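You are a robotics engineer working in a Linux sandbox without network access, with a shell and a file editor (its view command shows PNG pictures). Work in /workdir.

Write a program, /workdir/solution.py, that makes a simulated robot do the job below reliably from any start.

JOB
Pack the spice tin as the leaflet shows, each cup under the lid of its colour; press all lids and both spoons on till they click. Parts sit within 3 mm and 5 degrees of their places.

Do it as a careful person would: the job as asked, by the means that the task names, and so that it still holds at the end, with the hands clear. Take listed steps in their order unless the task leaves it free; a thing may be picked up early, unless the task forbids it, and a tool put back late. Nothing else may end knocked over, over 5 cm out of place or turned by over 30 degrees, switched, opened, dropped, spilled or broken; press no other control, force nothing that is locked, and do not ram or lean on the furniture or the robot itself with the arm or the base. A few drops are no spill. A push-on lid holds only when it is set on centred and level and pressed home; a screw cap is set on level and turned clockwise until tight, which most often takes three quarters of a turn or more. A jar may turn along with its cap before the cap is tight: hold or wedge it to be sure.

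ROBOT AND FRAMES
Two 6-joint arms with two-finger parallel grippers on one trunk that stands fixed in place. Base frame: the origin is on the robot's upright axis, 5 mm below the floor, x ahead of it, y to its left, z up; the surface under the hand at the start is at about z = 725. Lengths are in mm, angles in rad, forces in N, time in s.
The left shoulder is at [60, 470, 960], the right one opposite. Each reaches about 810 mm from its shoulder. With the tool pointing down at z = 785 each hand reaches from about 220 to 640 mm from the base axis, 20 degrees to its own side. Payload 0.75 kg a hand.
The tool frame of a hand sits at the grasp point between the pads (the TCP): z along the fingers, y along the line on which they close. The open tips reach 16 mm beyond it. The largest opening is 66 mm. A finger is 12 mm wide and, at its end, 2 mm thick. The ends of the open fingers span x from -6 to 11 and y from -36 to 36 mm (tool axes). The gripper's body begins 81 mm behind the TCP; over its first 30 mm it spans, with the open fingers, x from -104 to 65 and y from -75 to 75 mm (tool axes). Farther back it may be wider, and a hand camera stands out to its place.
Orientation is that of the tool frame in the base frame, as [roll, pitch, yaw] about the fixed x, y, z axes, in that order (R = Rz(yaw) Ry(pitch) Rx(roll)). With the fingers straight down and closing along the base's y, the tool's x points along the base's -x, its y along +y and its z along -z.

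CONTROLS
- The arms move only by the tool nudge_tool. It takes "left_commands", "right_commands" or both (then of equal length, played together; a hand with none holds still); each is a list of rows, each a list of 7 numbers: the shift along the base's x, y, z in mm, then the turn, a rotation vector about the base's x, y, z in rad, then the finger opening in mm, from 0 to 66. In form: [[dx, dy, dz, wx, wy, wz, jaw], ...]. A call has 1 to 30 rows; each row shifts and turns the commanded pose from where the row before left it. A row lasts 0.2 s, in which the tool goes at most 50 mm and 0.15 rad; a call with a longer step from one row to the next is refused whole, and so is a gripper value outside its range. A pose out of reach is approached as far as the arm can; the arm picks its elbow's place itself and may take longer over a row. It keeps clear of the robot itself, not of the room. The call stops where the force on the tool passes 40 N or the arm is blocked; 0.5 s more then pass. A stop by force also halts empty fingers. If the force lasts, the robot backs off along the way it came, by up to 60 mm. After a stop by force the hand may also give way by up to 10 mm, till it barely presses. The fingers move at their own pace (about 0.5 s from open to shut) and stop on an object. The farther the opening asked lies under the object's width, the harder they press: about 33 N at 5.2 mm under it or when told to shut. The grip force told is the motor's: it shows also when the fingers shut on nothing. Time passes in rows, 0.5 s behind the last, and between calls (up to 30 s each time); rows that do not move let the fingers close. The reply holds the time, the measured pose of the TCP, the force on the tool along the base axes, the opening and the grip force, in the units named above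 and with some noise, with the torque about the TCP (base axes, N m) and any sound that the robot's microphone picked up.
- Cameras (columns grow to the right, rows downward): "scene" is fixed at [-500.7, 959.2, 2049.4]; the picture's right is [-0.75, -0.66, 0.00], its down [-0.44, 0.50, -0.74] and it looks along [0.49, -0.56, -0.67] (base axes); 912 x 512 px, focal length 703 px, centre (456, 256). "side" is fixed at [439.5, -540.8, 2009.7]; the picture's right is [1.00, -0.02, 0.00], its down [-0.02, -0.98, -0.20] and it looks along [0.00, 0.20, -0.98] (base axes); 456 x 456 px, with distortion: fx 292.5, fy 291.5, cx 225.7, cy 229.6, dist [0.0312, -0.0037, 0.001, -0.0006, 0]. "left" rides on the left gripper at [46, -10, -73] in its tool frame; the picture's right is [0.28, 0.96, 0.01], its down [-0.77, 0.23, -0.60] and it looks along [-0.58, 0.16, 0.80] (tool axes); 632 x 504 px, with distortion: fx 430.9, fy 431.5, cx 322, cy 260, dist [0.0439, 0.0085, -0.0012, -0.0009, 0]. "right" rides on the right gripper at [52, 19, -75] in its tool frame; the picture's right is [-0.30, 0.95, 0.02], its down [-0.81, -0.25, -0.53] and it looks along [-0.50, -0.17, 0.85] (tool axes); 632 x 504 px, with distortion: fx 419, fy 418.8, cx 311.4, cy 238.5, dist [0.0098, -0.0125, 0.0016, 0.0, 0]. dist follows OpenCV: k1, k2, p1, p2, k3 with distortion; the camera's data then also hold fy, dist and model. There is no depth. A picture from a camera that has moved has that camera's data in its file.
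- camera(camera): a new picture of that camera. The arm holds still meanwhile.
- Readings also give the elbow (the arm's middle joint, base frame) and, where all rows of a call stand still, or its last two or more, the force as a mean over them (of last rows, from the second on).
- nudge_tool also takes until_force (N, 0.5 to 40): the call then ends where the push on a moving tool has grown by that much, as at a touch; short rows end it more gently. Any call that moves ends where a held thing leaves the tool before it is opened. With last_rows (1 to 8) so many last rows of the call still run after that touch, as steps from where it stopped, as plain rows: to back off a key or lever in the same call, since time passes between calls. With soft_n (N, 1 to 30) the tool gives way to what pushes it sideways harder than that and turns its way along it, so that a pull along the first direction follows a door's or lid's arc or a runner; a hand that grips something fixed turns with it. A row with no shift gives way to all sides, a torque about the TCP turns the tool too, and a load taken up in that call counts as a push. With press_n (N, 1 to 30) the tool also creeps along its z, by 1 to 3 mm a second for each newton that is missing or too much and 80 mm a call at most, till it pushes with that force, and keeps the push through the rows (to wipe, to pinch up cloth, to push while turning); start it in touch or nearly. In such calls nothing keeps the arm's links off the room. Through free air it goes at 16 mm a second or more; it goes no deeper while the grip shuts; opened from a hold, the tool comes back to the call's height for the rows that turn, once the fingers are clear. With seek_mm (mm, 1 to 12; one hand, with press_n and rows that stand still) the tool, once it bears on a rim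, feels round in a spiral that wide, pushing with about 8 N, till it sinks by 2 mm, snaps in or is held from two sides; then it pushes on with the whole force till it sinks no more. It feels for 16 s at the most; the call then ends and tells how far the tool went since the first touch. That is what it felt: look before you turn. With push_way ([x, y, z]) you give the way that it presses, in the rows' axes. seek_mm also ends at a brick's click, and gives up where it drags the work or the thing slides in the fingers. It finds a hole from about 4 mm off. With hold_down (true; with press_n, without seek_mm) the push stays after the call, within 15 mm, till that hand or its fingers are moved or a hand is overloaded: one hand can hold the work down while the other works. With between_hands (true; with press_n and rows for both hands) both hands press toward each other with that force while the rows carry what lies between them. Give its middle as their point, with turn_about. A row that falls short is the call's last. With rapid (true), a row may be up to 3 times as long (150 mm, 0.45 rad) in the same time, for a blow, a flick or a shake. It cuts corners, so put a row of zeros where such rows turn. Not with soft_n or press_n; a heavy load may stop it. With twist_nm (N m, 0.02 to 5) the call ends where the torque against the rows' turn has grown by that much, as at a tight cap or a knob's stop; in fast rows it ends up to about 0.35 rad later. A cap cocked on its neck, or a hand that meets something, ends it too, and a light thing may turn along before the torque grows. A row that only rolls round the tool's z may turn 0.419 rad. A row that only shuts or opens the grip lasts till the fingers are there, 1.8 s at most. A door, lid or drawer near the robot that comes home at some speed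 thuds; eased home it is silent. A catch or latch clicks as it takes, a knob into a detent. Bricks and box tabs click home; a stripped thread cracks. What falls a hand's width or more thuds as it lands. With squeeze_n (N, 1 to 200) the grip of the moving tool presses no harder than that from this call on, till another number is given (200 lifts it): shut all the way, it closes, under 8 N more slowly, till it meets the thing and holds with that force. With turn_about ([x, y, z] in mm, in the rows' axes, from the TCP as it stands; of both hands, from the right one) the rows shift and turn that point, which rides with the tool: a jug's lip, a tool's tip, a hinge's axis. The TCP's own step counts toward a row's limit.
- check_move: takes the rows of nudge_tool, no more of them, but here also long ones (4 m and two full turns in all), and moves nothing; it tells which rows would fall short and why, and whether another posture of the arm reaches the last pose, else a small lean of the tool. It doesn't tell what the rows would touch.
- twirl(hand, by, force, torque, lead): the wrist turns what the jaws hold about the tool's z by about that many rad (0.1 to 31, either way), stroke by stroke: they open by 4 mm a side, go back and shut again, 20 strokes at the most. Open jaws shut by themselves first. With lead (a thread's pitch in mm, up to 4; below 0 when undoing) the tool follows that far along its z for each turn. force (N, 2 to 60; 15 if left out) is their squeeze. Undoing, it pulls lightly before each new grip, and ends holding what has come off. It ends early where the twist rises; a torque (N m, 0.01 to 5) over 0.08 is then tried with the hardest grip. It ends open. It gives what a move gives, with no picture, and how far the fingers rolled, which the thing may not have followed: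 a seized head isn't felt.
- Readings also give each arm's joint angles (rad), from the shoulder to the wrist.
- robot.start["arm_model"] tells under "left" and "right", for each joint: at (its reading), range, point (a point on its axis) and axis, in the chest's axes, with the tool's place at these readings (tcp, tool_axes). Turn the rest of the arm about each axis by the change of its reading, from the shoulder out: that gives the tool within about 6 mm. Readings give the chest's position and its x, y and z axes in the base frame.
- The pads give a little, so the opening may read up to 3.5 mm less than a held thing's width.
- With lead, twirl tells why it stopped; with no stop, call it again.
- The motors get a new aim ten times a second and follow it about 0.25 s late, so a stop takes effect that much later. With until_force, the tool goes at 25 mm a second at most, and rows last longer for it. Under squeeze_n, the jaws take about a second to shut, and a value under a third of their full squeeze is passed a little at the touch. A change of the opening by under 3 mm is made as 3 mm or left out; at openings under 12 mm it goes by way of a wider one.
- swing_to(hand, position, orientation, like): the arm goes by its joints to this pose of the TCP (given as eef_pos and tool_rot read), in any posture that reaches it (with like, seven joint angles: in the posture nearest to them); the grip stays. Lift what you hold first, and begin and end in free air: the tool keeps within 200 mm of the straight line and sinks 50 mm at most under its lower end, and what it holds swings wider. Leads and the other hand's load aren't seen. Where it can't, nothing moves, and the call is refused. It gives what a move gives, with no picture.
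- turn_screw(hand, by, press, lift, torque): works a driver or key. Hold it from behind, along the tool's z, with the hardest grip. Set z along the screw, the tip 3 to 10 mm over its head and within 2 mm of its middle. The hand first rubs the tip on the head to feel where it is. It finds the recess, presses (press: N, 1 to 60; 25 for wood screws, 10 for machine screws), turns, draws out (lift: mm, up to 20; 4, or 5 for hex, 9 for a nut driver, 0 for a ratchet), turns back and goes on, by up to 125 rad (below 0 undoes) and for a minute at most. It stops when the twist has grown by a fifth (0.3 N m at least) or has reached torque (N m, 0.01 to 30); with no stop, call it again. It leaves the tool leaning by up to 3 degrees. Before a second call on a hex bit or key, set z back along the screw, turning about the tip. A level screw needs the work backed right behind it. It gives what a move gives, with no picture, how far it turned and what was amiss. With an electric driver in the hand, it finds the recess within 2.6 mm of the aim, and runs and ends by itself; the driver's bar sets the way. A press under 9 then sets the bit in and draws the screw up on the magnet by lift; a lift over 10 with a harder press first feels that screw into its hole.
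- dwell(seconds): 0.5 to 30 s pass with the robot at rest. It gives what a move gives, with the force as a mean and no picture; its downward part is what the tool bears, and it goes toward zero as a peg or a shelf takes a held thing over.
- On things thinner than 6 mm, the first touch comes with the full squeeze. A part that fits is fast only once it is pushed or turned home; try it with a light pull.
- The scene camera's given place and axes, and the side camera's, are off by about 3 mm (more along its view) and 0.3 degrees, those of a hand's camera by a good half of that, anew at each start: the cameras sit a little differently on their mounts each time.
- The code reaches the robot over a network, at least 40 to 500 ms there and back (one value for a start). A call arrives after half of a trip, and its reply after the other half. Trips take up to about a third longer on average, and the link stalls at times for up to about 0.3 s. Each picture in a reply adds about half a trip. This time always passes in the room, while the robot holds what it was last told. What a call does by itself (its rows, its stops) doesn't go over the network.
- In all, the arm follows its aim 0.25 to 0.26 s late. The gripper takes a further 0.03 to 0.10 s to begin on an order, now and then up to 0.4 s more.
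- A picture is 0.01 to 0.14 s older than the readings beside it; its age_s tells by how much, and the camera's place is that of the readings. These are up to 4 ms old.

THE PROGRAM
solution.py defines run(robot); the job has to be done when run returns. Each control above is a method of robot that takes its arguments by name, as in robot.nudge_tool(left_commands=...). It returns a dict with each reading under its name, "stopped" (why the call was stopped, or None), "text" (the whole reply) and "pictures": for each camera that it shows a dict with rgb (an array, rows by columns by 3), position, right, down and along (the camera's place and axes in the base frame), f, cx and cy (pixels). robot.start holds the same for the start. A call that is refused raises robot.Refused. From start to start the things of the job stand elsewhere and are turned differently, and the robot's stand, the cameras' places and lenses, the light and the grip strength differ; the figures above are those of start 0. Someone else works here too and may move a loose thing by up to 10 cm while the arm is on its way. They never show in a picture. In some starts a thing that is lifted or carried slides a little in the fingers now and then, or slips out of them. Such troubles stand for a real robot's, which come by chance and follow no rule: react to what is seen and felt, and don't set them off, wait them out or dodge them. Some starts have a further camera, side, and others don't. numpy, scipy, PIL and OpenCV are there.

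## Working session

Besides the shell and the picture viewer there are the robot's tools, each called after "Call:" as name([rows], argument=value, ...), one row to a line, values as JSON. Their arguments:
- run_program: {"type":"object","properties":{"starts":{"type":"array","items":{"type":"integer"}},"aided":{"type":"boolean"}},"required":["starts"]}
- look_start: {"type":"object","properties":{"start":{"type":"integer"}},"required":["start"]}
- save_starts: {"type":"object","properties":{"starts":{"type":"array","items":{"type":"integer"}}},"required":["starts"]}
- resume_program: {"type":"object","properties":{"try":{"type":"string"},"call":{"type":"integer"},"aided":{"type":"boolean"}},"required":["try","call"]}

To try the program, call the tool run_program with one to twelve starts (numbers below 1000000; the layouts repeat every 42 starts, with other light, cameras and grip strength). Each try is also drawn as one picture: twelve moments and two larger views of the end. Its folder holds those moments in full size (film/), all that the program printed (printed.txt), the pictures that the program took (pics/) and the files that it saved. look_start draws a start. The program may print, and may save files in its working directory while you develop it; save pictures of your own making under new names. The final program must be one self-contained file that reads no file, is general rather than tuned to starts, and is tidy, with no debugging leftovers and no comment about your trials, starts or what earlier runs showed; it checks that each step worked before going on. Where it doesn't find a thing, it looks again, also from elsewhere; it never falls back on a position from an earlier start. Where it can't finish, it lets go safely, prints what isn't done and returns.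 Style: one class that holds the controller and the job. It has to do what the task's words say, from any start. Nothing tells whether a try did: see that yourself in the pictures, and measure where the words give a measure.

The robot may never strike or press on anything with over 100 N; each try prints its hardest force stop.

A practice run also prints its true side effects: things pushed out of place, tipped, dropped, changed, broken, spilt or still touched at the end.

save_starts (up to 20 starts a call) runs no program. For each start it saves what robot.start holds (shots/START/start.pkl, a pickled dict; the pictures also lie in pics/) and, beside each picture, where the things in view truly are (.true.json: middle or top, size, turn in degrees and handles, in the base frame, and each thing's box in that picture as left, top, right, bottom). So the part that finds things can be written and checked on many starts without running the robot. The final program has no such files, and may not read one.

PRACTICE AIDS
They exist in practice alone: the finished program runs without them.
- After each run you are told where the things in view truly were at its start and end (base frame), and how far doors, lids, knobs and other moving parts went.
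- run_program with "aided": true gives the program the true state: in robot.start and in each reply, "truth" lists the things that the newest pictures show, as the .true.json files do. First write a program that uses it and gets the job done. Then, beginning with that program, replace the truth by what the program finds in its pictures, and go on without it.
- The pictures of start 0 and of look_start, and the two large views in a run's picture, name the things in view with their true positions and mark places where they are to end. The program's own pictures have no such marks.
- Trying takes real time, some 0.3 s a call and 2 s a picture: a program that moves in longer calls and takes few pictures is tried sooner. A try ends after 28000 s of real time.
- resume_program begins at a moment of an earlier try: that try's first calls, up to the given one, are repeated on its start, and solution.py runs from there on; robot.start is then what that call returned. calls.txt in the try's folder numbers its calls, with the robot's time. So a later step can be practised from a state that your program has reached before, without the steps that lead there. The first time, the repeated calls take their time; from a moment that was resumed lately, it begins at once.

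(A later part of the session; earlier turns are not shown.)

```bash
cd /workdir && cat src/e_parts.py src/i_plan.py
```

```text
# ---------------------------------------------------------------- the parts at their usual size

def kind_of(radius, height, mark, outline=None, step=1.0, headings=(0.0,), **more):
    """mark: the level edges that are searched for; outline: all edges that are fitted."""
    return Record(radius=radius, height=height, mark=mark, outline=mark if outline is None else outline,
                  step=step, headings=headings, **more)


def grip_of(x, height, ahead, width, room, headings=np.arange(24) * np.pi / 12, tilts=(0.0,)):
    """Where the fingertips hold, how far they go ahead as they lean, their opening there and what frees them."""
    axes = [[turn([tilt, 0, 0]) @ tool_axes(heading, lean) for lean in LEANS] for tilt, heading in product(tilts, headings)]
    return Record(x=x, height=height, ahead=ahead, width=width, room=room, axes=np.array(axes))


def drum(radius, foot, top, x=0.0):
    """The corners of an upright cylinder."""
    return np.vstack([ring(radius, z, x=x)[:, :3] for z in (foot, top)])


# patch: where the colour is read; solids: upright cylinders as x, radius and top; opaque: convex pieces;
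# entry: how far a part sinks into its place; grips: the first one serves to pack it.
LEANS = np.arange(-0.42, 0.85, 0.06)
BORE = 83.2
RING = 55.3  # from the tin's middle to that of an outer cup
CLIP = 49.6  # from the glass lid's middle to that of a clip
CLIPS = np.vstack([box(-6.7, 6.7, y - 1.4, y + 1.4, 18.4, 4.0)
                   for y in (-CLIP - 5.85, -CLIP + 5.85, CLIP - 5.85, CLIP + 5.85)])
FRAME = [np.array([radius * way(angle + step) + UP * z for radius in (73, 92) for step in (0, np.pi / 12) for z in (8, 14)])
         for angle in np.arange(24) * np.pi / 12]
HANDLE = np.vstack([line((-35, -3.85, 10), (8, -3.85, 10), 9.2), line((8, 3.85, 10), (-35, 3.85, 10), 9.2),
                    line((-36, 3.3, 10), (-36, -3.3, 10), 9.2, 1.0)])
TIN = kind_of(86.5, 58.0, ring(85.8, 57.2), np.vstack([ring(85.8, 57.2), ring(BORE, 57.2)]), 2.0,
              patch=ring(30.0, 3.0), solids=[(0, 86.5, 58.0)])
CUP = kind_of(26.8, 36.0, ring(24.1, 36.0), np.vstack([ring(24.1, 36.0), ring(26.8, 36.0)]),
              patch=ring(9.0, 27.0), solids=[(0, 26.8, 36.0)], opaque=[drum(26.8, 0, 36)],
              entry=36.0, grips=[grip_of(0, 28.5, 4, 53.6, 7)])
LID = kind_of(26.5, 19.0, ring(26.5, 7.0), np.vstack([ring(26.45, 7.3, 1.0), ring(6.3, 18.4)]),
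              patch=ring(20.0, 7.3), solids=[(0, 26.5, 7.3), (0, 6.5, 19.0)], opaque=[drum(26.5, 0, 7.3)],
              entry=4.0, grips=[grip_of(0, 8, 4, 13, 14)])
GLASS = kind_of(91.0, 35.0, np.vstack([ring(73.0, 14.0), ring(88.2, 14.0)]),
                np.vstack([ring(73.0, 14.0), ring(88.2, 14.0), ring(11.8, 33.7, 19.5), CLIPS]), 2.0,
                patch=ring(80.0, 14.0), solids=[(0, 91.0, 14.0), (0, 12.0, 35.0)], opaque=FRAME + [drum(12, 14, 35)],
                entry=10.0, grips=[grip_of(0, 19, 6, 24, 14)])
GLASS_CLIPS = kind_of(60.0, 18.4, CLIPS, headings=np.arange(0, np.pi, 0.025))
SPOON = kind_of(36.0, 10.5, np.vstack([HANDLE, ring(11.9, 10.5, x=24), ring(9.8, 10.5, x=24)]),
                headings=np.arange(0, 2 * np.pi, 0.04), patch=line((-33, 0, 10), (10, 0, 10)),
                solids=[(24, 12.0, 10.5)] + [(x, 4.5, 10.0) for x in range(-32, 12, 6)],
                opaque=[drum(12, 0, 10.5, 24), np.vstack([HANDLE[:, :3], HANDLE[:, :3] * [1, 1, 0]])],
                entry=4.5, grips=[grip_of(-16.5, 3.5, 2, 8, 12, (0, np.pi)),
                                  grip_of(-4, 4.5, 2, 8, 12, (0, np.pi), (-0.42, -0.2, 0, 0.2, 0.42))])
CUP_TRAY = kind_of(170.0, 14.0, np.vstack([box(-d, d, -d - 10, d + 10, 14.0, pitch=4.0) for d in (108, 112)]),
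                   step=4.0, headings=np.arange(-0.7, 0.7, 0.025), half=np.array([116.0, 126.0]))
LID_TRAY = kind_of(240.0, 14.0, np.vstack([box(-d, d, -d - 94, d + 94, 14.0, pitch=4.0) for d in (108, 112)]),
                   step=4.0, headings=np.arange(-0.7, 0.7, 0.02), half=np.array([115.0, 209.0]))

# The leaflet's order: the middle, then counter-clockwise from under a clip.
COLOURS = ("white", "yellow", "black", "red", "green", "orange", "brown")
CUP.colours = np.log(15.0 + np.array([(222, 217, 203), (209, 144, 14), (66, 51, 42), (158, 43, 27),
                                      (123, 141, 72), (174, 82, 30), (125, 93, 53)]))
LID.colours = np.log(15.0 + np.array([(219, 216, 199), (216, 183, 51), (74, 72, 66), (174, 68, 48),
                                      (85, 143, 82), (215, 122, 49), (141, 104, 70)]))
TRAY_FLOOR = 4.0
TIN_FLOOR = 4.0
LID_SEAT = 31.3  # a closed lid's foot above its cup's
GLASS_SEAT = 48.0  # the closed glass lid's foot above the tin's
SPOON_SEAT = 14.0  # a clipped spoon's foot above the glass lid's

    # ------------------------------------------------------------ planning

    def clearance(self, points, ignore):
        """How far each point is from the tin, the trays, the parts, the table and the robot's own stand."""
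        def beside(across, above):
            return np.hypot(np.maximum(across, 0), np.maximum(above, 0)) + np.minimum(np.maximum(across, above), 0)

        z, middle = points[..., 2], points.reshape(-1, 3).mean(0)
        wall = np.abs(norm(points[..., :2] - self.tin.at[:2]) - (BORE + TIN.radius) / 2 * self.size) - 1.6
        gap = np.minimum(beside(wall, z - self.tin.at[2] - TIN.height * self.size), z - self.table + 1)
        gap = np.minimum(gap, beside(points[..., 0] - STAND[0], np.abs(z - STAND[1]) - STAND[2]))
        for tray in self.trays:
            gap = np.minimum(gap, beside(np.abs(self.outside(tray, points) + 4) - 3.5, z - self.table - tray.kind.height))
        for thing in self.parts:
            if thing is not ignore and norm((thing.at - middle)[:2]) < thing.kind.radius + 100:
                for x, radius, top in self.size * np.array(thing.kind.solids):
                    at = thing.at + x * thing.axes[:, 0]
                    gap = np.minimum(gap, beside(norm(points[..., :2] - at[:2]) - radius, z - at[2] - top))
        return gap

    def pose_costs(self, arm, tips, axes, opening, ignore):
        """How awkward it is to have the fingertips at these places with these axes."""
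        p = tips - axes @ TIP
        wrist = p - arm.tool_length * axes[..., 2] - arm.shoulder
        far = np.maximum(norm(wrist), norm(wrist + UP * 35))
        swing = np.abs(wrap(heading_of(axes[..., 1]) - np.pi / 2 - heading_of(wrist)))
        lean = np.arccos(-np.clip(axes[..., 2, 2], -1, 1))
        bend, rise = np.arccos(np.minimum(norm(wrist) / arm.span, 1)), np.arcsin(wrist[..., 2] / norm(wrist))
        pitch = np.arctan2(-axes[..., 2, 2], (axes[..., 2] * way(heading_of(wrist))).sum(-1)) - bend + rise
        cost = (4 * lean ** 2 + 300 * np.maximum(lean - 0.5, 0) ** 2 + 0.15 * swing ** 2
                + (np.maximum(far - 545, 0) / 22) ** 2 + 30 * np.maximum(0.35 - pitch, 0))
        fine = (far < REACH) & (swing < 2.6) & (np.pi / 2 - bend - rise - arm.straight < arm.limits[1, 1] - 0.03)
        if fine.any():
            points = p[fine][:, None] + hand_points(opening) @ axes[fine].transpose(0, 2, 1)
            gap = np.minimum(self.clearance(points, ignore).min(1),
                             np.maximum(self.clutter.query(points[:, -45:], distance_upper_bound=50)[0].min(1) / 6, 1))
            cost[fine] += 0.35 * np.maximum(4.5 - gap, 0) ** 2 + 20 * np.maximum(-gap, 0)
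        return np.where(fine, cost, np.inf)

    def grip_point(self, grip, site, axes):
        """Where the fingertips hold a thing at a site, with their lowest corner at the grip's height."""
        lean = axes[..., 2] * [1, 1, 0]
        return (site.at + self.size * (grip.x * site.axes[:, 0] + grip.height * UP)
                + grip.ahead * lean + 5 * norm(lean)[..., None] * UP)

    def grip_costs(self, arm, thing, site):
        """The ways to hold a thing at a site, by heading and lean: their grips, axes and costs."""
        ways = []
        for grip in thing.kind.grips:
            axes = turn(UP * heading_of(site.axes[:, 0])) @ grip.axes
            tips = self.grip_point(grip, site, axes) + UP * (CUP.height + 3 - grip.height) * (thing.kind is CUP and site.packed)
            costs = self.pose_costs(arm, tips, axes, grip.width * self.size + (3 if site is thing else grip.room), thing)
            ways.append(([grip] * len(axes), axes, costs + (np.inf if ways and site.packed else 0)))
        grips, axes, costs = map(np.concatenate, zip(*ways))
        return Record(arm=arm, site=site, grips=grips, axes=axes, costs=costs)

    def opening_for(self, thing, width, tips, axes):
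        """The fingertips' place and opening that keep best clear of both a thing and what is around it."""
        def cost(sides):
            hand = hand_points(width + sum(sides)) - TIP + [0, (sides[1] - sides[0]) / 2, 0]
            gap = self.clearance(tips + hand @ axes.T, thing).min()
            return sum(max(6 - room, 0) ** 2 for room in (gap, *sides)) + 100 * (width + sum(sides) > OPEN)

        sides = min(product((1.5, 2.5, 3.5, 4.5, 6), repeat=2), key=cost)
        return tips + (sides[1] - sides[0]) / 2 * axes[:, 1], width + sum(sides)

    @staticmethod
    def best_carry(thing, taking, leaving):
        """The cheapest way to take a thing and to leave it with the same hold on it."""
        total = taking.costs[:, None] + leaving.costs
        if thing.kind in (GLASS, SPOON):
            total[~np.eye(len(total), dtype=bool)] = np.inf
        take, leave, lean = np.unravel_index(total.argmin(), total.shape)
        return Record(cost=total.min(), arm=taking.arm, site=leaving.site, grip=taking.grips[take],
                      take=taking.axes[take, lean], leave=leaving.axes[leave, lean])

    def overhang(self, places):
        """How far places lie beyond the part of the table that is worked on."""
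        return (places[:, :2] @ self.area[:, :2].T + self.area[:, 2]).max(1)

    def free_spots(self, radius, ignore):
        """Level places on the table or a tray with nothing within radius."""
        spots = np.mgrid[200:720:5, -600:600:5, self.table:self.table + 1].reshape(3, -1).T
        rims = np.min([self.outside(tray, spots) for tray in self.trays], 0)
        spots[:, 2] += TRAY_FLOOR * (rims < 0)
        free = self.overhang(spots) < -12 - 0.8 * radius
        free &= np.abs(rims + 6) > radius + 6
        for thing in self.parts + [self.tin]:
            if thing is not ignore and not (thing.packed and ignore is self.tin):
                for x, reach, _ in self.size * np.array(thing.kind.solids):
                    free &= norm((spots - thing.at - x * thing.axes[:, 0])[:, :2]) > radius + reach
        return spots[free]

    def resting_spots(self, thing, first, second):
        """A few free spots at which one arm might leave a thing for another."""
        spots = self.free_spots(thing.kind.radius * self.size + 5, thing)
        for favour in (0, 50, -50):
            if len(spots):
                far = np.maximum(norm((spots - first.shoulder)[:, :2]) + favour, norm((spots - second.shoulder)[:, :2]) - favour)
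                spot = spots[np.argmin(np.maximum(far, 520) + 0.05 * norm(spots - thing.at))]
                spots = spots[norm(spots - spot) > 20]
                yield spot

    def detours(self, thing, taking, arm):
        """Carries of a thing to resting sites, each with the ways in which an arm can take it on from there."""
        headings = np.arange(24 if thing.kind in (GLASS, SPOON) else 1) * np.pi / 12
        for spot, heading in product(self.resting_spots(thing, taking.arm, arm), headings):
            site = Record(at=spot, axes=turn(UP * heading), packed=False)
            yield self.best_carry(thing, taking, self.grip_costs(taking.arm, thing, site)), self.grip_costs(arm, thing, site)

    def plans(self, thing, goals):
        """For each goal, the next carry that brings a thing there, straight or by way of a resting site."""
        takings, known = [self.grip_costs(arm, thing, thing) for arm in self.arms], {}
        for goal in goals:
            ends = [self.grip_costs(arm, thing, goal) for arm in self.arms]
            best = cheapest(self.best_carry(thing, *pair) for pair in zip(takings, ends))
            for taking, end in product(takings, ends):
                if taking.costs.min() + DETOUR + end.costs.min() < best.cost:
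                    if (taking, end.arm) not in known:
                        known[taking, end.arm] = list(self.detours(thing, taking, end.arm))
                    for carry, onward in known[taking, end.arm]:
                        cost = carry.cost + DETOUR + self.best_carry(thing, onward, end).cost
                        best = cheapest([best, carry.but(cost=cost)])
            yield best

    def place_for_tin(self):
        """Where the tin is handiest for both arms, or where it stands if that is nearly as good."""
        def strain(distance):
            return (np.maximum(distance - 600, 0) / 30) ** 2 + (np.maximum(distance - 680, 0) / 8) ** 2

        def distances(places):
            return [norm((places - arm.shoulder)[..., :2]) for arm in self.arms]

        spots = self.free_spots(TIN.radius * self.size + 3, self.tin)
        spots = spots[(norm(spots - self.tin.at) < SHIFT) & (spots[:, 0] > 300) & (spots[:, 2] == self.table)]
        spots, rests = np.vstack([self.tin.at, spots]), self.free_spots(CUP.radius * self.size + 6, self.tin)
        rests = rests[np.argsort(np.max(distances(rests), 0))[:600]]
        covered = norm(spots[:, None] - rests) < (TIN.radius + CUP.radius) * self.size + 10
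        relay = DETOUR + np.where(covered, np.inf, sum(map(strain, distances(rests)))).min(1)
        right, left = distances(spots)
        costs = 2 * np.minimum(strain(left), strain(np.maximum(right, distances(self.glass.at)[0] - 20)))
        for own, other, ahead in ((right, left, 50), (right, left, 90), (left, right, 0), (left, right, 50)):
            costs += np.minimum(strain(own + ahead), strain(other + ahead) + relay)
        costs[0] -= 10 if self.tops() else 1.5
        return spots[np.argmin(costs + 0.03 * norm(spots - self.tin.at))]

    def choose_heading(self):
        """Turns the ring of cups, and the clips with it, to where the arms get at them best."""
        headings, sites = np.arange(24) * np.pi / 12, []
        for self.heading in headings:
            goals = [self.goals(thing)[0] for thing in self.cups[1:] + [self.glass]]
            sites.append(goals + 2 * self.clips(goals[-1]))
        things, parts, self.parts = self.cups[1:] + [self.glass] + self.spoons + self.spoons[::-1], self.parts, self.spoons
        costs = np.array([[min(carry.cost, HOPELESS) for carry in self.plans(*pair)] for pair in zip(things, zip(*sites))])
        totals = costs[:-4].sum(0) + [costs[-4:-2].sum(0), costs[-2:].sum(0)]
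        swap, best = np.unravel_index(totals.argmin(), totals.shape)
        self.parts, self.heading, self.spoons = parts, headings[best], self.spoons[::-1] if swap else self.spoons
```

```bash
cd /workdir && cat src/d_vision.py; cat dev/x_dev.py dev/x_log.py dev/build.py dev/ed.py; cat v/tr.sh
```

```text
# ---------------------------------------------------------------- outlines
# An outline has one row for each point of an edge: place, tangent, and the depth of the side below it.
# Where that side faces the camera, its lower edge is the one that stands out.

def ring(radius, height, side=0.0, x=0.0):
    angles = np.linspace(0, 2 * np.pi, int(14 * np.sqrt(radius)), endpoint=False)
    return np.c_[radius * way(angles) + [x, 0, height], way(angles + np.pi / 2), np.full(len(angles), side)]


def line(a, b, side=0.0, pitch=2.0):
    a, along = np.array(a, float), np.subtract(b, a)
    count = max(1, int(norm(along) / pitch))
    shares = (np.arange(count)[:, None] + 0.5) / count
    return np.c_[a + shares * along, np.tile(np.r_[along / norm(along), side], (count, 1))]


def box(x0, x1, y0, y1, height, side=0.0, pitch=2.0):
    corners = [(x0, y0, height), (x1, y0, height), (x1, y1, height), (x0, y1, height)]
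    return np.vstack([line(corners[i - 1], corners[i], side, pitch) for i in range(4)])


def edge_profiles(view, outline, thing, reach, tin):
    """Edge strength across a thing's outline, and how its points move with the thing's pose and size."""
    offsets, tangents = thing.size * outline[:, :3] @ thing.axes.T, outline[:, 3:6] @ thing.axes.T
    facing = (np.cross(tangents, thing.axes[:, 2]) * (view.C - thing.at - offsets)).sum(1) > 0
    offsets = offsets - np.outer(facing * outline[:, 6] * thing.size, thing.axes[:, 2])
    points = thing.at + offsets
    across = np.cross(points - view.C, tangents)
    across /= norm(across)[:, None]
    pixels = project(view, points)
    normal = (project(view, points + 0.1 * tangents) - pixels) @ [[0, 1], [-1, 0]]
    normal /= norm(normal)[:, None] + 1e-9
    across *= ((project(view, points + 0.1 * across) - pixels) * normal).sum(1, keepdims=True) / 0.1
    colours, seen = sample(view, pixels[:, None] + np.arange(-2 * reach, 2 * reach + 1)[:, None] / 2 * normal[:, None])
    strength = norm(cv2.filter2D(colours, -1, np.array([[-1, -2, -2, 0, 2, 2, 1]]) / 9)) * seen
    use = seen[:, 2 * reach]
    if tin is not None:
        depth = tin.at[2] + TIN.height * tin.size - points[:, 2]
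        at_rim = points + (depth / (view.C[2] - points[:, 2]))[:, None] * (view.C - points)
        use &= (depth < 4) | (norm((at_rim - tin.at)[:, :2]) < BORE * tin.size - 0.5)
    slope = np.c_[across, np.cross(offsets, across), (across * offsets).sum(1)]
    return strength[use], slope[use]


def fit(views, thing, slack, outline=None, tin=None):
    """Moves a thing onto its edges in the views. slack: how far its place, turn and size may be off.

    Returns the share of its visible outline that lies on edges, and how many outlines' worth was visible.
    """
    outline = thing.kind.outline if outline is None else outline
    slack, state, random = np.array(slack, float), np.zeros(7), np.random.default_rng(0)
    at, axes, size, reach = thing.at, thing.axes, thing.size, 24
    steps = np.arange(-2 * reach, 2 * reach + 1) / 2
    for spread, blur in ((1.0, 2.0), (0.45, 1.2), (0.2, 0.7), (0, 1.5), (0, 1.0), (0, 0.7), (0, 0.6)):
        strength, slope = map(np.vstack, zip(*[edge_profiles(view, outline, thing, reach, tin) for view in views]))
        if len(slope) < 12:
            return 0.0, 0.0
        each, slope = np.arange(len(slope)), slope * slack
        stands_out = strength / (cv2.blur(strength, (19, 1)) + 2.0)
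        if spread:
            tries = np.vstack([np.zeros(7), spread * random.normal(size=(1200, 7))])
            index = np.clip(2 * (tries @ slope.T + reach) + 0.5, 0, 4 * reach).astype(int)
            score = cv2.GaussianBlur(stands_out, (0, 1), 2 * blur)[each, index].mean(1)
            state += tries[np.argmax(score - 0.004 * ((state + tries) ** 2).sum(1))]
        else:
            below, above = np.roll(strength, 1, 1), np.roll(strength, -1, 1)
            peaks = stands_out * (strength > below) * (strength >= above)
            best = np.argmax(peaks * np.exp(-0.5 * (steps / 1.5 / blur) ** 2), 1)
            miss = steps[best] + (0.25 * (above - below) / (np.abs(2 * strength - below - above) + 1e-6))[each, best]
            weight = np.minimum(peaks[each, best], 1.5) ** 2 / (1 + (miss / blur) ** 2) ** 2 / 2
            state += np.linalg.solve(slope.T * weight @ slope + np.eye(7), slope.T @ (weight * miss) - state)
        change = state * slack
        thing.at, thing.axes, thing.size = at + change[:3], turn(change[3:6]) @ axes, size * (1 + change[6])
    return np.mean((np.abs(miss) < 1) & (peaks[each, best] > 0.9)), len(slope) / len(outline)


def from_above(views, middle, half, step, heading=0.0):
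    """Each view's colours and weights on a level grid whose columns run toward heading."""
    count = 2 * int(half / step) + 1
    span = step * np.c_[way(heading), way(heading + np.pi / 2)]
    corner, cells = middle - span.sum(1) * (count // 2), np.arange(count, dtype=np.float32)
    for view in views:
        H, flags = view.K @ view.R.T @ np.c_[span, corner - view.C], cv2.WARP_INVERSE_MAP
        seen = cv2.warpPerspective(view.clear, H, (count, count), flags=flags | cv2.INTER_NEAREST)
        seen = cv2.erode(seen, np.ones((3, 3))) * (H[2, 0] * cells + H[2, 1] * cells[:, None] + H[2, 2] > 0)
        if seen.any():
            u, v, height = np.r_[(view.C - corner) @ span / step, view.C[2] - middle[2]].astype(np.float32)
            apart = (cells * step - u) ** 2 + (cells[:, None] * step - v) ** 2 + height ** 2
            yield (cv2.warpPerspective(view.rgb, H, (count, count), flags=flags | cv2.INTER_LINEAR),
                   seen * (height ** 2 / apart) ** 2 * 300 / height)


def edge_field(views, middle, half, step, heading=0.0):
    """Edges on a level grid, with their doubled angles as two layers; a third tells what is in sight."""
    total = np.zeros((2 * int(half / step) + 1,) * 2 + (3,), np.float32)
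    for colours, weight in from_above(views, middle, half, step, heading):
        gx, gy = (cv2.Sobel(colours, -1, *order, scale=1 / 8) for order in ((1, 0), (0, 1)))
        xx, yy, xy = (cv2.transform(a * b, np.ones((1, 3))) for a, b in ((gx, gx), (gy, gy), (gx, gy)))
        share = weight / (xx + yy + 0.5 * cv2.blur(xx + yy, (5, 5)) + 9)
        total += cv2.merge([(xx - yy) * share, 2 * xy * share, weight])
    return total / (total[..., 2:] + 0.02)


def scan(field, outline, step, headings=(0.0,)):
    """For each cell of a field, how well an outline fits there, and at which heading."""
    best, which, half = np.full(field.shape[:2], -1.0), np.zeros(field.shape[:2]), int(norm(outline[:, :2]).max() / step) + 2
    for heading in headings:
        kernel, angles = np.zeros((2 * half + 1, 2 * half + 1, 3), np.float32), 2 * (heading_of(outline[:, 3:]) + heading)
        column, row, _ = (outline[:, :3] @ turn(UP * heading).T / step + half).round().astype(int).T
        np.add.at(kernel, (row, column), np.c_[-np.cos(angles), -np.sin(angles), np.ones(len(angles))] / len(angles))
        a, b, seen = (cv2.filter2D(field[..., i], -1, kernel[..., i], borderType=cv2.BORDER_CONSTANT) for i in range(3))
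        score = (a + b) / np.sqrt(np.maximum(seen, 0.3))
        which[score > best] = heading
        best = np.maximum(best, score)
    return best, which


def detect(views, kind, size, middle, half, count=1):
    """The likeliest places for things of a kind that stand at the height of middle, best first."""
    step, top, found = kind.step, middle + UP * kind.mark[0, 2] * size, []
    score, heading = scan(edge_field(views, top, half + kind.radius, step), kind.mark * size, step, kind.headings)
    cells = (np.arange(len(score)) - len(score) // 2) * step
    score[np.hypot(cells, cells[:, None]) > half] = -1
    for _ in range(count):
        row, column = np.unravel_index(score.argmax(), score.shape)
        found.append(Record(kind=kind, size=size, at=middle + [cells[column], cells[row], 0],
                            axes=turn(UP * heading[row, column]), score=score[row, column]))
        score[np.hypot(cells - cells[column], cells[:, None] - cells[row]) < 1.35 * kind.radius] = -1
    return [thing for thing in found if thing.score > 0.1]


def fit_tray(views, tray):
    """Sets each side of a tray where its rim shows."""
    half = tray.kind.half * tray.size
    field = edge_field(views, tray.at + UP * tray.kind.height, half.max() + 40, 2.0, heading_of(tray.axes[:, 0]))[..., 0]
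    cells, sides = (np.arange(len(field)) - len(field) // 2) * 2.0, []
    for lines, (across, along) in ((field, half), (-field.T, half[::-1])):
        rims = np.convolve(lines[np.abs(cells) < along - 30].mean(0), np.hanning(7) / 3, "same")
        sides.append([cells[np.argmax(rims - ((cells - side * (across - 6)) / 70) ** 2)] for side in (-1, 1)])
    tray.at, tray.half = tray.at + tray.axes[:, :2] @ np.mean(sides, 1), np.ptp(sides, 1) / 2 + 4


def work_area(views, middle, trays):
    """The sides of the part of the table that reaches from the trays to its front edge."""
    corners = np.array([tray.at + tray.axes[:, :2] @ (tray.half * side) for tray in trays for side in product((-1, 1), repeat=2)])
    field, best, front = edge_field(views, middle, 420, 2.0), 0.3, corners
    for heading in np.pi + np.arange(-0.5, 0.5, 0.005):
        depths = np.minimum(((corners - middle) @ way(heading)).max() + np.arange(6, 100, 1.5), 320)
        spots = depths[:, None, None] * way(heading) + np.arange(-260, 261, 4)[:, None] * way(heading + np.pi / 2)
        columns, rows, _ = (spots / 2 + len(field) // 2).round().astype(int).T
        scores = field[rows, columns, :2].mean(0) @ way(2 * heading)[:2]
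        if scores.max() > best:
            best = scores.max()
            front = corners + np.outer(depths[scores.argmax()] - (corners - middle) @ way(heading), way(heading))
    return ConvexHull(np.vstack([corners, front])[:, :2]).equations


def nearest_views(views, thing, count=10):
    """The views that show most of a thing from closest by."""
    spots = thing.at + thing.size * thing.kind.mark[None, ::4, :3] @ thing.axes.T
    return sorted(views, key=lambda view: -sample(view, project(view, spots))[1].mean() ** 2 / norm(view.C - thing.at))[:count]


def colour_of(views, thing):
    """Logarithm of a thing's colour, from the views that look most steeply at it."""
    spots = thing.at + thing.size * thing.kind.patch[:, :3] @ thing.axes.T
    steep = sorted(views, key=lambda view: (thing.at[2] - view.C[2]) / norm(thing.at - view.C))
    colours = np.vstack([colour[seen] for colour, seen in (sample(view, project(view, spots[None])) for view in steep)])
    return np.log(np.median(colours[:3 * len(spots)], 0) + 15) if len(colours) else np.zeros(3)


def sort_by_colour(things, colours):
    """For each of the given colours, the thing that has it, whatever the light."""
    seen, chosen = np.array([thing.colour for thing in things]), np.arange(len(colours))
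    for _ in range(2):
        apart = norm(colours[:, None] - colours.mean(0) - seen + seen[chosen].mean(0))
        chosen = linear_sum_assignment(apart ** 2 - [thing.score for thing in things])[1]
    return [things[i] for i in chosen]
import pickle,time,copy,os
np.set_printoptions(precision=1,suppress=True,linewidth=200)
def _draw(v,t,o,before=None):
    im=(v.rgb*(0.7+0.3*v.clear[...,None])).clip(0,255).astype(np.uint8);P=t.at+t.size*o[:,:3]@t.axes.T
    f=(np.cross(o[:,3:6]@t.axes.T,t.axes[:,2])*(v.C-P)).sum(1)>0
    for u in project(v,P-np.outer(f*o[:,6]*t.size,t.axes[:,2])): cv2.circle(im,tuple((u*8).round().astype(int)),6,(0,255,255),-1,cv2.LINE_AA,3)
    return im
_fit=fit
def fit(views,thing,slack,outline=None,tin=None):
    a=thing.at;r=_fit(views,thing,slack,outline,tin)
    if len(views)==1 and hasattr(views[0],'n'):
        v=views[0];v.k=getattr(v,'k',0)+1;im=_draw(v,thing,thing.kind.outline if outline is None else outline)
        cv2.putText(im,'%d %.2f %.2f %s'%(v.n,*r,thing.at-a),(5,20),0,.6,(255,0,255),2);cv2.imwrite('fit_%03d_%d.jpg'%(v.n,v.k),im[...,::-1])
    return r
class Spy:
    def __init__(s,robot): s.r=robot;s.start=robot.start;s.Refused=robot.Refused;s.n=0;s.T={t['name']:t for t in robot.start.get('truth',[])};s.f=open('trace.txt','w');s.last=robot.start;s.spoons=[]
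    def __getattr__(s,name):
        def call(**k):
            if s.n>1500: raise SystemExit('too many calls')
            r=getattr(s.r,name)(**k);s.n+=1;s.T.update({t['name']:t for t in r.get('truth',[])})
            for t in r.get('truth',[]):
                if 'spoon' in t['name']: s.spoons=[u for u in s.spoons if norm(np.subtract(u['centre'],t['centre']))>3]+[t]
            if 'clock' in r and 'left_eef_pos' in r:
                s.last=r;x={k:v for k,v in r.items() if v and 'joints allow' not in k and not k.startswith(('stops so','stopped in')) and not k.startswith(('left_','right_','left joints','right joints','chest','clock','text','truth','pictures'))}
                if x: (x!={'heard':'snap'} and print('  !',s.n,str(x)[:200]));print('  !',s.n,x,file=s.f)
            return r
        return call
class Dev(Packer):
    def look(s,arm):
        v=Packer.look(s,arm);v.n=s.robot.n
        if s.parts:
            w=copy.copy(v);w.rgb=w.rgb.astype(np.uint8);w.arm=None;w.hand=arm.hand;pickle.dump(w.__dict__,open('view_%03d.pkl'%v.n,'wb'))
        return v
    def move(s,arm,*legs,**k):
        try: Packer.move(s,arm,*legs,**k)
        finally: print(s.robot.n,s.robot.last['clock'],arm.hand[0],'goal',legs[-1][0],'miss',arm.p-legs[-1][0],turn_of(arm.axes@legs[-1][1].T)*1e3,'F',arm.force,'w',arm.width,'spare',(arm.aim-arm.q-lead(arm,arm.q,arm.sense))*1e3,file=s.robot.f,flush=True)
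    def save(s,tag):
        K=['TIN','CUP','LID','GLASS','SPOON','CUP_TRAY','LID_TRAY']
        class Pk(pickle.Pickler):
            def persistent_id(_,o):
                if o is Record: return 'Record'
                for k in K:
                    if o is globals()[k]: return k
        Pk(open('state_%d.pkl'%s.robot.n,'wb')).dump({k:v for k,v in s.__dict__.items() if k not in('robot','views')});print('== saved',s.robot.n,tag,'t',s.robot.last['clock'])
    def load(s,run,n):
        class Un(pickle.Unpickler):
            def persistent_load(_,k): return globals()[k]
        s.__dict__.update(Un(open('/workdir/runs/%s/state_%d.pkl'%(run,n),'rb')).load());s.robot.n=n;s.views=[]
SP=dict(zip(COLOURS,'salt turmeric mustard chilli cardamom masala cumin'.split()))
def true(P,name):
    T=P.robot.T;c,k=(name.split()+[''])[:2];n='glass tin lid' if c=='glass' else SP[c]+' cup' if k=='cup' else c+' cup lid'
    f=lambda t:np.r_[t['centre'][:2],t['foot_top_z'][0]]
    return (f(T[n])-f(T['round spice tin']),T[n]['tilt']) if n in T else None
def resume(robot,run,n):
    P=Dev.__new__(Dev);P.robot=Spy(robot);P.load(run,n);return P
def _wrap(name,after):
    def f(s,*a,**k):
        arm=a[0] if hasattr(a[0],'hand') else None;pre=(getattr(arm,'hold',0),getattr(arm,'hold_axes',np.eye(3)),s.robot.n)
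        r=getattr(Packer,name)(s,*a,**k);after(s,a,r,pre);return r
    setattr(Dev,name,f)
def _t(s,*a): print('   ',s.robot.n,*a,file=s.robot.f,flush=True)
_wrap('see_load',lambda s,a,r,pre:_t(s,'HOLD',a[0].load.name,'w',a[0].width,a[0].hold-pre[0],turn_of(a[0].hold_axes@pre[1].T)*1e3))
_wrap('guide',lambda s,a,r,pre:_t(s,'GUIDE',r,'to',np.array(a[4][-1:]),'calls',s.robot.n-pre[2]))
_wrap('see_tin',lambda s,a,r,pre:_t(s,'SEE',s.tin.at,'head %.1f'%np.degrees(s.heading),' '.join(t.name[:2] for t in r),np.array([norm((c.at-s.slot(i))[:2]) for i,c in enumerate(s.cups) if c.packed])))
def _send(s,arm,aims):
    try: Packer.send(s,arm,aims)
    finally:
        if getattr(s,'goal',None) is not None: _t(s,'PRESS',arm.p+arm.axes@s.point-s.goal,'F',turn(-UP*bearing(arm,arm.p))@arm.force,arm.width,s.robot.last.get('heard'))
def _press(s,arm,point,goal,*a):
    s.goal=goal;s.point=point;_t(s,'PRESS0',arm.p+arm.axes@point-s.goal,'F',turn(-UP*bearing(arm,arm.p))@arm.force)
    try: return Packer.press(s,arm,point,goal,*a)
    finally: s.goal=None
Dev.send=_send;Dev.press=_press
def _attempt(s,step,*a):
    r=Packer.attempt(s,step,*a)
    if not r: print('\n T',s.robot.n,str(s.trouble)[4:70]);_t(s,'TROUBLE',step.__name__,s.trouble)
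    return r
def _transfer(s,t):
    s.note='';n=s.robot.n;_t(s,'TRANSFER',t.name)
    try: Packer.transfer(s,t)
    finally:
        s.quiet_save();print('%d'%s.robot.n,t.name[:2],s.note,errs(s,t) if t.packed else '>',end='; ')
def _grasp(s,t,c):
    s.note='%s%.0f/%.0f'%(c.arm.hand[0],c.cost,100*np.arccos(-c.take[2,2]));Packer.grasp(s,t,c)
def _seek(s,t):
    a=t.at;n=s.robot.n
    try: Packer.seek(s,t)
    finally: print('  seek',n,s.robot.n,t.name,t.at-a)
def quiet_save(s):
    import io,contextlib
    tr=s.__dict__.pop('trouble',None)
    with contextlib.redirect_stdout(io.StringIO()): s.save('')
    s.trouble=tr
def errs(P,t=None):
    T=P.robot.T
    if not T: return ''
    if t is not None and t.kind in (GLASS,SPOON): return true(P,'glass lid')[0] if t.kind is GLASS else 'ok'
    c=np.array([true(P,t.name)[0][:2] for t in P.cups]);k=[i for i,t in enumerate(P.cups) if t.packed and i]
    if not k: return ''
    h=np.angle(np.mean([np.exp(1j*(heading_of(c[i])-(i-1)*np.pi/3)) for i in k]))
    return np.array([norm(c[i]-(i>0)*55.6*P.size*way(h+(i-1)*np.pi/3)[:2]) for i in [0]+k]).max().round(1)
def _tidy(s):
    n=s.robot.n;Packer.tidy(s);s.quiet_save();print('%d-%d tidy'%(n,s.robot.n),errs(s),max(norm((c.at-s.slot(i))[:2]) for i,c in enumerate(s.cups)).round(1))
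def _survey(s):
    try: Packer.survey(s)
    finally: keep(s)
    s.quiet_save();print(s.robot.n,'survey size %.3f'%s.size,s.tin.at,[int(norm((s.tin.at-a.shoulder)[:2])) for a in s.arms])
def keep(P):
    V=[]
    for v in P.views:
        d={k:v.__dict__[k] for k in ('K','slop','q','width','p','axes','C','R','J')};d['hand']=v.arm.hand
        d['rgb']=cv2.imencode('.png',v.rgb.clip(0,255).round().astype(np.uint8))[1];d['clear']=cv2.imencode('.png',v.clear)[1];V.append(d)
    pickle.dump((V,P.robot.T,P.robot.spoons),open('views.pkl','wb'))
Dev.attempt=_attempt;Dev.transfer=_transfer;Dev.grasp=_grasp;Dev.seek=_seek;Dev.quiet_save=quiet_save;Dev.tidy=_tidy;Dev.survey=_survey
def run(robot):
    P=Dev(Spy(robot));P.run();print('END',P.robot.n,P.robot.last['clock'])
import sys,glob
s=''.join(open(f).read() for f in sorted(glob.glob('/workdir/src/*.py')))
for f in sys.argv[1:]: s+='\n\n'+open('/workdir/dev/'+f).read()
open('/workdir/solution.py','w').write(s);compile(s,'solution.py','exec')
def sub(f,*pairs):
    f='/workdir/'+f;s=open(f).read()
    for a,b in pairs:
        assert s.count(a)==1,(f,a,s.count(a)); s=s.replace(a,b)
    open(f,'w').write(s)
def cut(f,a,b,new):
    f='/workdir/'+f;s=open(f).read();i=s.index(a);j=s.index(b,i+1) if b else len(s);open(f,'w').write(s[:i]+new+s[j:])
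#!/bin/bash
awk -v a=$2 -v b=$3 '{n=($1=="!")?$2:$1} n>=a && n<=b' /workdir/runs/$1/trace.txt | sed 's/ spare.*//; s/  */ /g' | cut -c1-${4:-130}
```

```bash
cd /workdir && ls runs | tail -12; grep -n "lined up" runs/041*/trace.txt | head -20; cat dev/x_str.py | head -60
```

```text
037_start0
038_start0
039_start0
039_start12
040_start0
040_start12
041_start11
041_start19
041_start24
042_start24
043_start11
043_start19
runs/041_start11/trace.txt:775:    834 TROUBLE put the first spoon could not be lined up
runs/041_start11/trace.txt:808:    860 TROUBLE put the first spoon could not be lined up
runs/041_start11/trace.txt:841:    886 TROUBLE put the first spoon could not be lined up
runs/041_start11/trace.txt:958:    992 TROUBLE put the first spoon could not be lined up
runs/041_start11/trace.txt:1057:    1081 TROUBLE put the first spoon could not be lined up
runs/041_start19/trace.txt:183:    238 TROUBLE put the red cup could not be lined up
runs/041_start19/trace.txt:215:    263 TROUBLE put the red cup could not be lined up
runs/041_start24/trace.txt:337:    388 TROUBLE put the white lid could not be lined up
runs/041_start24/trace.txt:462:    501 TROUBLE put the black lid could not be lined up
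runs/041_start24/trace.txt:573:    603 TROUBLE put the red lid could not be lined up
runs/041_start24/trace.txt:744:    751 TROUBLE put the green lid could not be lined up
import pickle
def run(robot):
    P=Packer(robot);log=[];rng=np.random.default_rng(int(robot.start['left_eef_pos'][0]*10));P.table=720.
    for a in P.arms: P.park(a);P.synchronise(a)
    for a in P.arms:
        for r,lean,sw in ((430,0,1.),(530,0.1,-1.),(590,.3,.4),(640,.48,-.8),(680,.5,0)):
            h=a.side*rng.uniform(.8,.95);p0=a.shoulder*[1,1,0]+r*way(h)+UP*845;R=tool_axes(h+sw*a.side,lean)
            P.travel(a,p0+UP*30,R);P.synchronise(a)
            for var in (('g',0,0,0),('m',.35,0,0),('t',.35,0,.6),('t',.35,.25,.6),('t',.35,.25,.9),('t',.6,.25,.6),('t',.2,.2,.5),('c',.35,.25,.7)):
                k,sr,st,g=var;S=UP-sr*way(h)+st*way(h+np.pi/2)
                p=p0+np.r_[rng.uniform(-12,12,2),0];P.move(a,(p+S*35+np.r_[rng.normal(size=2)*4,0],R,15),(p+S*15,R,6));E=[np.r_[turn(-UP*h)@(a.p-p-S*15)]]
                for H in (12,9,6,3,0,-18):
                    t=p+S*H if H>=0 else p+UP*H;A,RA,_=forward(a,a.aim)
                    if H<0: P.send(a,[inverse(a,A-UP*d,RA,a.aim) for d in (3,6,9,12,15,16.5,18,18)])
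                    elif k=='g': P.guide(a,np.zeros(3),p,R,[H],.5)
                    elif k=='m': P.move(a,(t,R,2))
                    else:
                        d=-3*S+g*(t+3*S-a.p)*[1,1,0]
                        if k=='c':
                            d=(p-a.p)*[1,1,0]/(H/3+1)-3*UP
                        P.send(a,[inverse(a,A+d*f,RA,a.aim) for f in (.5,1,1)])
                    E.append(turn(-UP*h)@(a.p-t))
                log.append((a.hand,r,var,np.array(E),turn_of(a.axes@R.T)))
        P.park(a)
    pickle.dump(log,open('log.pkl','wb'))
```

```bash
cd /workdir && sed -n 150,183p runs/041_start19/trace.txt | sed 's/  */ /g' | cut -c1-170; echo; sed -n 745,775p runs/041_start11/trace.txt | sed 's/  */ /g' | cut -c1-170
```

```text
 210 GUIDE [0.7 0.4 0.1] to [0] calls 4
212 421.2 r goal [ 501.7 -226.8 819.4] miss [-1. -1.3 -2.3] [-5.7 3.3 3.2] F [ -2. 0. -10.3] w 53.6 spare [ 0.8 -2.8 -0.7 5.5 -1.9 0.2]
 213 HOLD red cup w 53.6 [-0.4 0.6 0.1] [-7.8 4.4 4. ]
215 428.9 r goal [381.6 -9.9 843.6] miss [-0.9 -0. -0.2] [ 4.5 3.4 -4.7] F [1.5 1.9 5.3] w 52.4 spare [-0.1 0.9 -2.8 -4.1 1.6 -4.5]
 216 HOLD red cup w 52.4 [ 1.3 -0. 3.9] [-0.9 24.5 0.5]
 216 SEE [459.9 -24.3 713.3] head 224.2 ti ti ye [1.2 0.5 0.8]
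217 431.8 r goal [506.6 -39. 839.5] miss [-2.3 -0.2 -2.3] [-3.9 6.1 -4.3] F [-14.1 -18.7 0. ] w 52.4 spare [-2.8 -1.5 -3.4 -1.5 -3.6 -5.1]
218 433.4 r goal [507.9 -39. 818.6] miss [-2.1 1.3 -0.7] [0. 3.8 2.5] F [-14.3 -16.6 2.5] w 52.4 spare [-3.2 -1.3 -3.6 -3.6 -3.7 1.1]
 218 GUIDE [-2.3 1.3 48.5] to [49.2] calls 1
219 434.8 r goal [510.4 -39.7 815.6] miss [-1.2 1.1 -0.3] [-0.4 -1.5 -0.8] F [-15.1 -17. 2.5] w 52.4 spare [-3.5 -1.8 -3.5 3.2 -3.9 -5.8]
220 436.0 r goal [510.3 -39.7 813.1] miss [-0.5 2.4 1.7] [ 8.2 -3. 2. ] F [-0.4 1.3 3.9] w 52.4 spare [-2.3 1. -3. -1.5 1.7 -2.4]
221 437.4 r goal [510.1 -40.1 810.6] miss [-1.6 2. -0.6] [2.2 2. 2. ] F [14.9 20.6 -6.6] w 52.4 spare [-3.4 -2.6 -0.1 -3.2 -1.8 -0.1]
222 438.5 r goal [510.2 -40.2 808.6] miss [-1.2 1.7 0.9] [ 0.9 -0.3 -0.7] F [15.9 22.3 -7.2] w 52.4 spare [-3.5 -1.8 2.3 -0.3 -5.7 -2.6]
 222 GUIDE [-1.2 1.7 2.9] to [2] calls 4
223 440.5 r goal [509.1 -38.6 819.5] miss [-1.2 -0.3 -1.9] [-1.7 6.8 0.1] F [-6.5 -8.8 3.2] w 52.4 spare [ 0.1 -3.4 -1. -5.8 -4.7 3.3]
224 441.7 r goal [510.2 -39.8 815.6] miss [-1. 2.3 -0.3] [ 1.7 -1.3 3. ] F [-3.6 -2.2 3.5] w 52.4 spare [-3.6 -5.4 4.3 0.2 -3.4 -0.8]
225 442.9 r goal [510.1 -39.9 813.1] miss [-1.5 1.8 0.1] [0.2 1.2 3.8] F [16.9 21.9 -6.8] w 52.4 spare [-3.3 -4.1 3.4 -2.1 -4.8 2.1]
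226 444.1 r goal [510.2 -39.9 810.6] miss [-1.7 0.5 -0.6] [ 2.9 1.5 -1.3] F [-1. 0.2 3.3] w 52.4 spare [-2.1 -0.9 -5.1 -0.8 0.2 -5.5]
227 445.2 r goal [510.3 -40.1 808.6] miss [-1.7 0.6 -0.1] [-0.4 0.6 1.4] F [-14.5 -16.9 4. ] w 52.4 spare [-2.9 -0.1 -5.5 0.8 -1.4 -2.5]
 227 GUIDE [-1.8 0.6 1.9] to [2] calls 4
228 447.2 r goal [508.5 -39.4 818.5] miss [-0.5 1.5 1.3] [10.6 -0.6 -2.6] F [2.4 3.6 4.3] w 52.4 spare [-0.7 2.3 -5.2 -3.8 4.6 -5.6]
229 448.6 r goal [509.8 -40.4 815.6] miss [-0.8 1.8 0.7] [ 3.9 -0.6 2.7] F [3. 4.5 4.6] w 52.4 spare [-2.2 0.6 -2.4 -1.8 3. 0.2]
230 449.8 r goal [509.9 -39.9 813.1] miss [-1.3 -0.1 -1.6] [ 4.4 5. -4.1] F [-13.5 -17. 2.4] w 52.4 spare [-0. 1.1 -8.5 -4.9 5.2 -4.6]
231 450.8 r goal [510.1 -40.1 810.6] miss [-1.5 0.1 -0.7] [-1.5 3.3 0.5] F [-15.3 -18.5 2.2] w 52.4 spare [-1.6 1.3 -7.8 -2. 1.8 0.1]
232 451.9 r goal [510.3 -40. 808.6] miss [-2. -0. -0.5] [-1.6 1.7 0.7] F [-13.9 -17.7 2.5] w 52.4 spare [ -2.6 4.2 -13.8 0.9 3.8 -3. ]
 232 GUIDE [-2.1 -0.1 1.5] to [2] calls 4
233 453.9 r goal [508.3 -40. 818.1] miss [0.2 0.8 1.6] [ 4.8 -2.1 -3.8] F [0.8 0.6 3.9] w 52.4 spare [-0.6 3.5 -6.7 0. 2.6 -4.9]
234 455.3 r goal [509.7 -40.1 815.6] miss [-1.4 1.6 -0.1] [1. 1.3 3.6] F [-1.8 -1.1 3.6] w 52.4 spare [-2.8 2.3 -7. -2.3 2.8 1.7]
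235 456.5 r goal [509.8 -40.2 813.1] miss [-1.2 1.3 -0.9] [ 0.9 2. -2.2] F [-2.9 -2.4 4.1] w 52.4 spare [-2.7 -1. -3.1 -1.7 -0.5 -3.4]
236 457.6 r goal [509.9 -40.2 810.6] miss [-1. 2.1 1.4] [ 4.4 -2.2 1.8] F [1.7 2.8 3.8] w 52.4 spare [-3.2 2.8 -4.7 -0.1 2.9 -2.3]
237 459.0 r goal [509.8 -40.5 808.6] miss [-1. 1.8 -0.9] [-0.8 2.3 1.1] F [1.9 4.4 4.6] w 52.4 spare [-2.9 -3.6 3.1 -2.8 -3.1 1.6]
 237 GUIDE [-1.2 1.8 1.1] to [2] calls 4
238 461.0 r goal [508.8 -38.7 817.7] miss [-1.4 -0.2 -0.9] [1.5 4.3 1. ] F [-3.4 -4.2 4.1] w 52.4 spare [-0.3 2.7 -9.4 -4. 3.6 0.5]
 238 TROUBLE put the red cup could not be lined up

 811 HOLD first spoon w 7.0 [ 1.3 0.1 -0.8] [17. 2.2 -2. ]
812 1601.7 l goal [319.5 -46.3 855.8] miss [ 0.8 -1.6 3.5] [-9.6 -4.1 -2.3] F [-2. 2.5 4.5] w 7.0 spare [ 0.4 -0.9 2.9 -2. 2. 3.7]
 813 HOLD first spoon w 7.0 [ 0.1 -0.1 -0.2] [ 0.6 -0.1 -1.1]
 813 SEE [298.6 -55.9 725.1] head 182.0 ti gl [1.2 1. 0.3 0.9 0.7 0.2 0.4]
814 1604.2 l goal [348.6 -35.8 847.1] miss [-0.5 1.3 -0.8] [1.2 3.4 0.2] F [-12.3 18.4 1.7] w 7.0 spare [ 1.2 0.9 -4.4 -2.9 3.1 2.1]
815 1606.1 l goal [348.7 -35.8 825.9] miss [ 1.1 -0.5 2. ] [-2. -0.8 2.4] F [ 2.9 -5.6 4.8] w 7.0 spare [ 1.1 0.7 3.9 0.2 -1.9 -1.8]
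 815 GUIDE [ 1.1 -0.6 18.7] to [16.7] calls 1
816 1607.8 l goal [348.6 -35.8 822.9] miss [ 1.2 -0.5 1.6] [-0. -0.4 0.6] F [ 3.1 -5. 5.4] w 7.0 spare [ 1.1 -1.1 10. 0.8 -6.9 -0.5]
817 1609.6 l goal [348.6 -35.8 820.4] miss [ 1. -0.6 1. ] [-1. -0.6 -1.7] F [ 2.7 -5.3 5.4] w 7.0 spare [ 1.2 -2.2 12.4 -0.4 -7.5 2.7]
818 1611.1 l goal [348.6 -35.8 817.8] miss [ 0.3 0.5 -0.1] [2.1 1.3 1. ] F [ 4. -6.4 5.1] w 7.0 spare [ 1. -1.8 9.1 0.2 -7.7 -0.5]
819 1612.4 l goal [348.6 -35.8 815.9] miss [ 0.9 0.1 -0.5] [-1.6 -0.5 0.8] F [ 3.4 -5.8 4.5] w 7.0 spare [ 1.6 -2.4 8.3 -0.9 -3.3 1.4]
 819 GUIDE [0.9 0.1 1.5] to [2] calls 4
820 1614.7 l goal [349.5 -35.7 825.4] miss [ 0.6 1.2 -1.6] [ 0.8 -1.9 2.3] F [-5.2 9. 2.5] w 7.0 spare [ 1.1 -0.9 1.1 2.1 2.2 -1.2]
821 1616.2 l goal [348.5 -35.8 822.9] miss [ 1.4 0.9 -0.9] [ 0.1 -0.2 0.3] F [ 1.1 -1.9 4.2] w 7.0 spare [ 2.9 -2.4 4.1 -0.6 0.2 3.1]
822 1617.7 l goal [348.5 -35.8 820.4] miss [1.3 0.2 0.4] [-1.7 -4. -0. ] F [-3.2 5.2 3.6] w 7.0 spare [ 1.3 -0.5 3.4 2.4 2.6 0.8]
823 1619.2 l goal [348.4 -35.8 817.9] miss [1.3 0.5 1.5] [1.7 1.4 0.5] F [ 3.3 -4.8 4.9] w 7.0 spare [ 2.6 -1.5 10.4 -0.3 -8.2 1.4]
824 1620.7 l goal [348.5 -35.8 815.9] miss [0.7 0.9 0.7] [0.6 0.2 0.2] F [ 2.7 -4. 5.1] w 7.0 spare [ 1.9 0.7 4.8 -0.2 -4. 1.7]
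 824 GUIDE [0.7 0.9 2.7] to [2] calls 4
825 1623.0 l goal [349.2 -35. 826.6] miss [0.1 1.5 0.2] [ 4.1 -0.1 1.3] F [ 1.7 -3.3 5. ] w 7.0 spare [ 0.7 2.1 1.8 2.9 -5.1 -1.9]
826 1624.7 l goal [348.6 -35.9 822.9] miss [ 0.6 2.6 -2.2] [4.9 3.5 0.5] F [-12. 20.2 3. ] w 7.0 spare [ 3.6 0.2 -2.8 -1.3 -3.2 3.7]
827 1626.2 l goal [348.6 -36. 818. ] miss [ 1.5 0.8 -0.7] [-1.7 -0.7 0.3] F [-11.1 18.2 1.4] w 7.0 spare [ 3.2 0.1 -1.1 -1.4 0.5 4. ]
828 1627.8 l goal [348.6 -36. 816. ] miss [ 1.4 0.1 -0.3] [-3.2 -3.2 2. ] F [-3. 6.6 2.9] w 7.0 spare [ 1.8 0.7 -2.4 0.8 4.8 0.1]
 828 GUIDE [1.5 0.1 1.8] to [2] calls 3
829 1630.1 l goal [350. -35.8 825.7] miss [1. 0.2 0.2] [0.6 1.1 3.7] F [-1.5 1.9 4.6] w 7.0 spare [ 1.7 -1.1 3. 0. -2.6 -2.4]
830 1631.5 l goal [348.6 -35.8 822.9] miss [ 2.6 -0.1 1.3] [-2.8 -3.1 0.1] F [ 3.2 -3.2 5.7] w 7.0 spare [ 3.6 -1.2 6.6 0.5 -1.9 3.3]
831 1633.3 l goal [348.5 -35.8 820.3] miss [ 2.7 -0.3 3.1] [ 0.1 -0.1 -0. ] F [ 3.5 -5.1 5.5] w 7.0 spare [ 3.9 -2.5 17.8 0.2 -14.4 2.6]
832 1635.2 l goal [348.5 -35.8 817.8] miss [ 1.6 1.2 -0.3] [0.4 0.4 2.6] F [ 2.5 -5. 5.4] w 7.0 spare [ 3.6 -1.3 7.5 -0.5 -5.9 1.3]
833 1636.7 l goal [348.5 -35.8 815.8] miss [ 1.2 1.5 -0.3] [ 2.3 1.3 -0.8] F [-1.5 3.4 5.7] w 7.0 spare [ 3.4 -1.4 7.5 -0.8 -8.3 4.4]
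 833 GUIDE [1.2 1.5 1.6] to [2] calls 4
834 1639.0 l goal [349.7 -34.3 825.5] miss [ 0.2 1.6 -1.7] [2. 2.5 4.2] F [-1.7 2.3 4.9] w 7.0 spare [ 1.9 -1. 1.2 -0.9 -3.1 -1.7]
 834 TROUBLE put the first spoon could not be lined up
```

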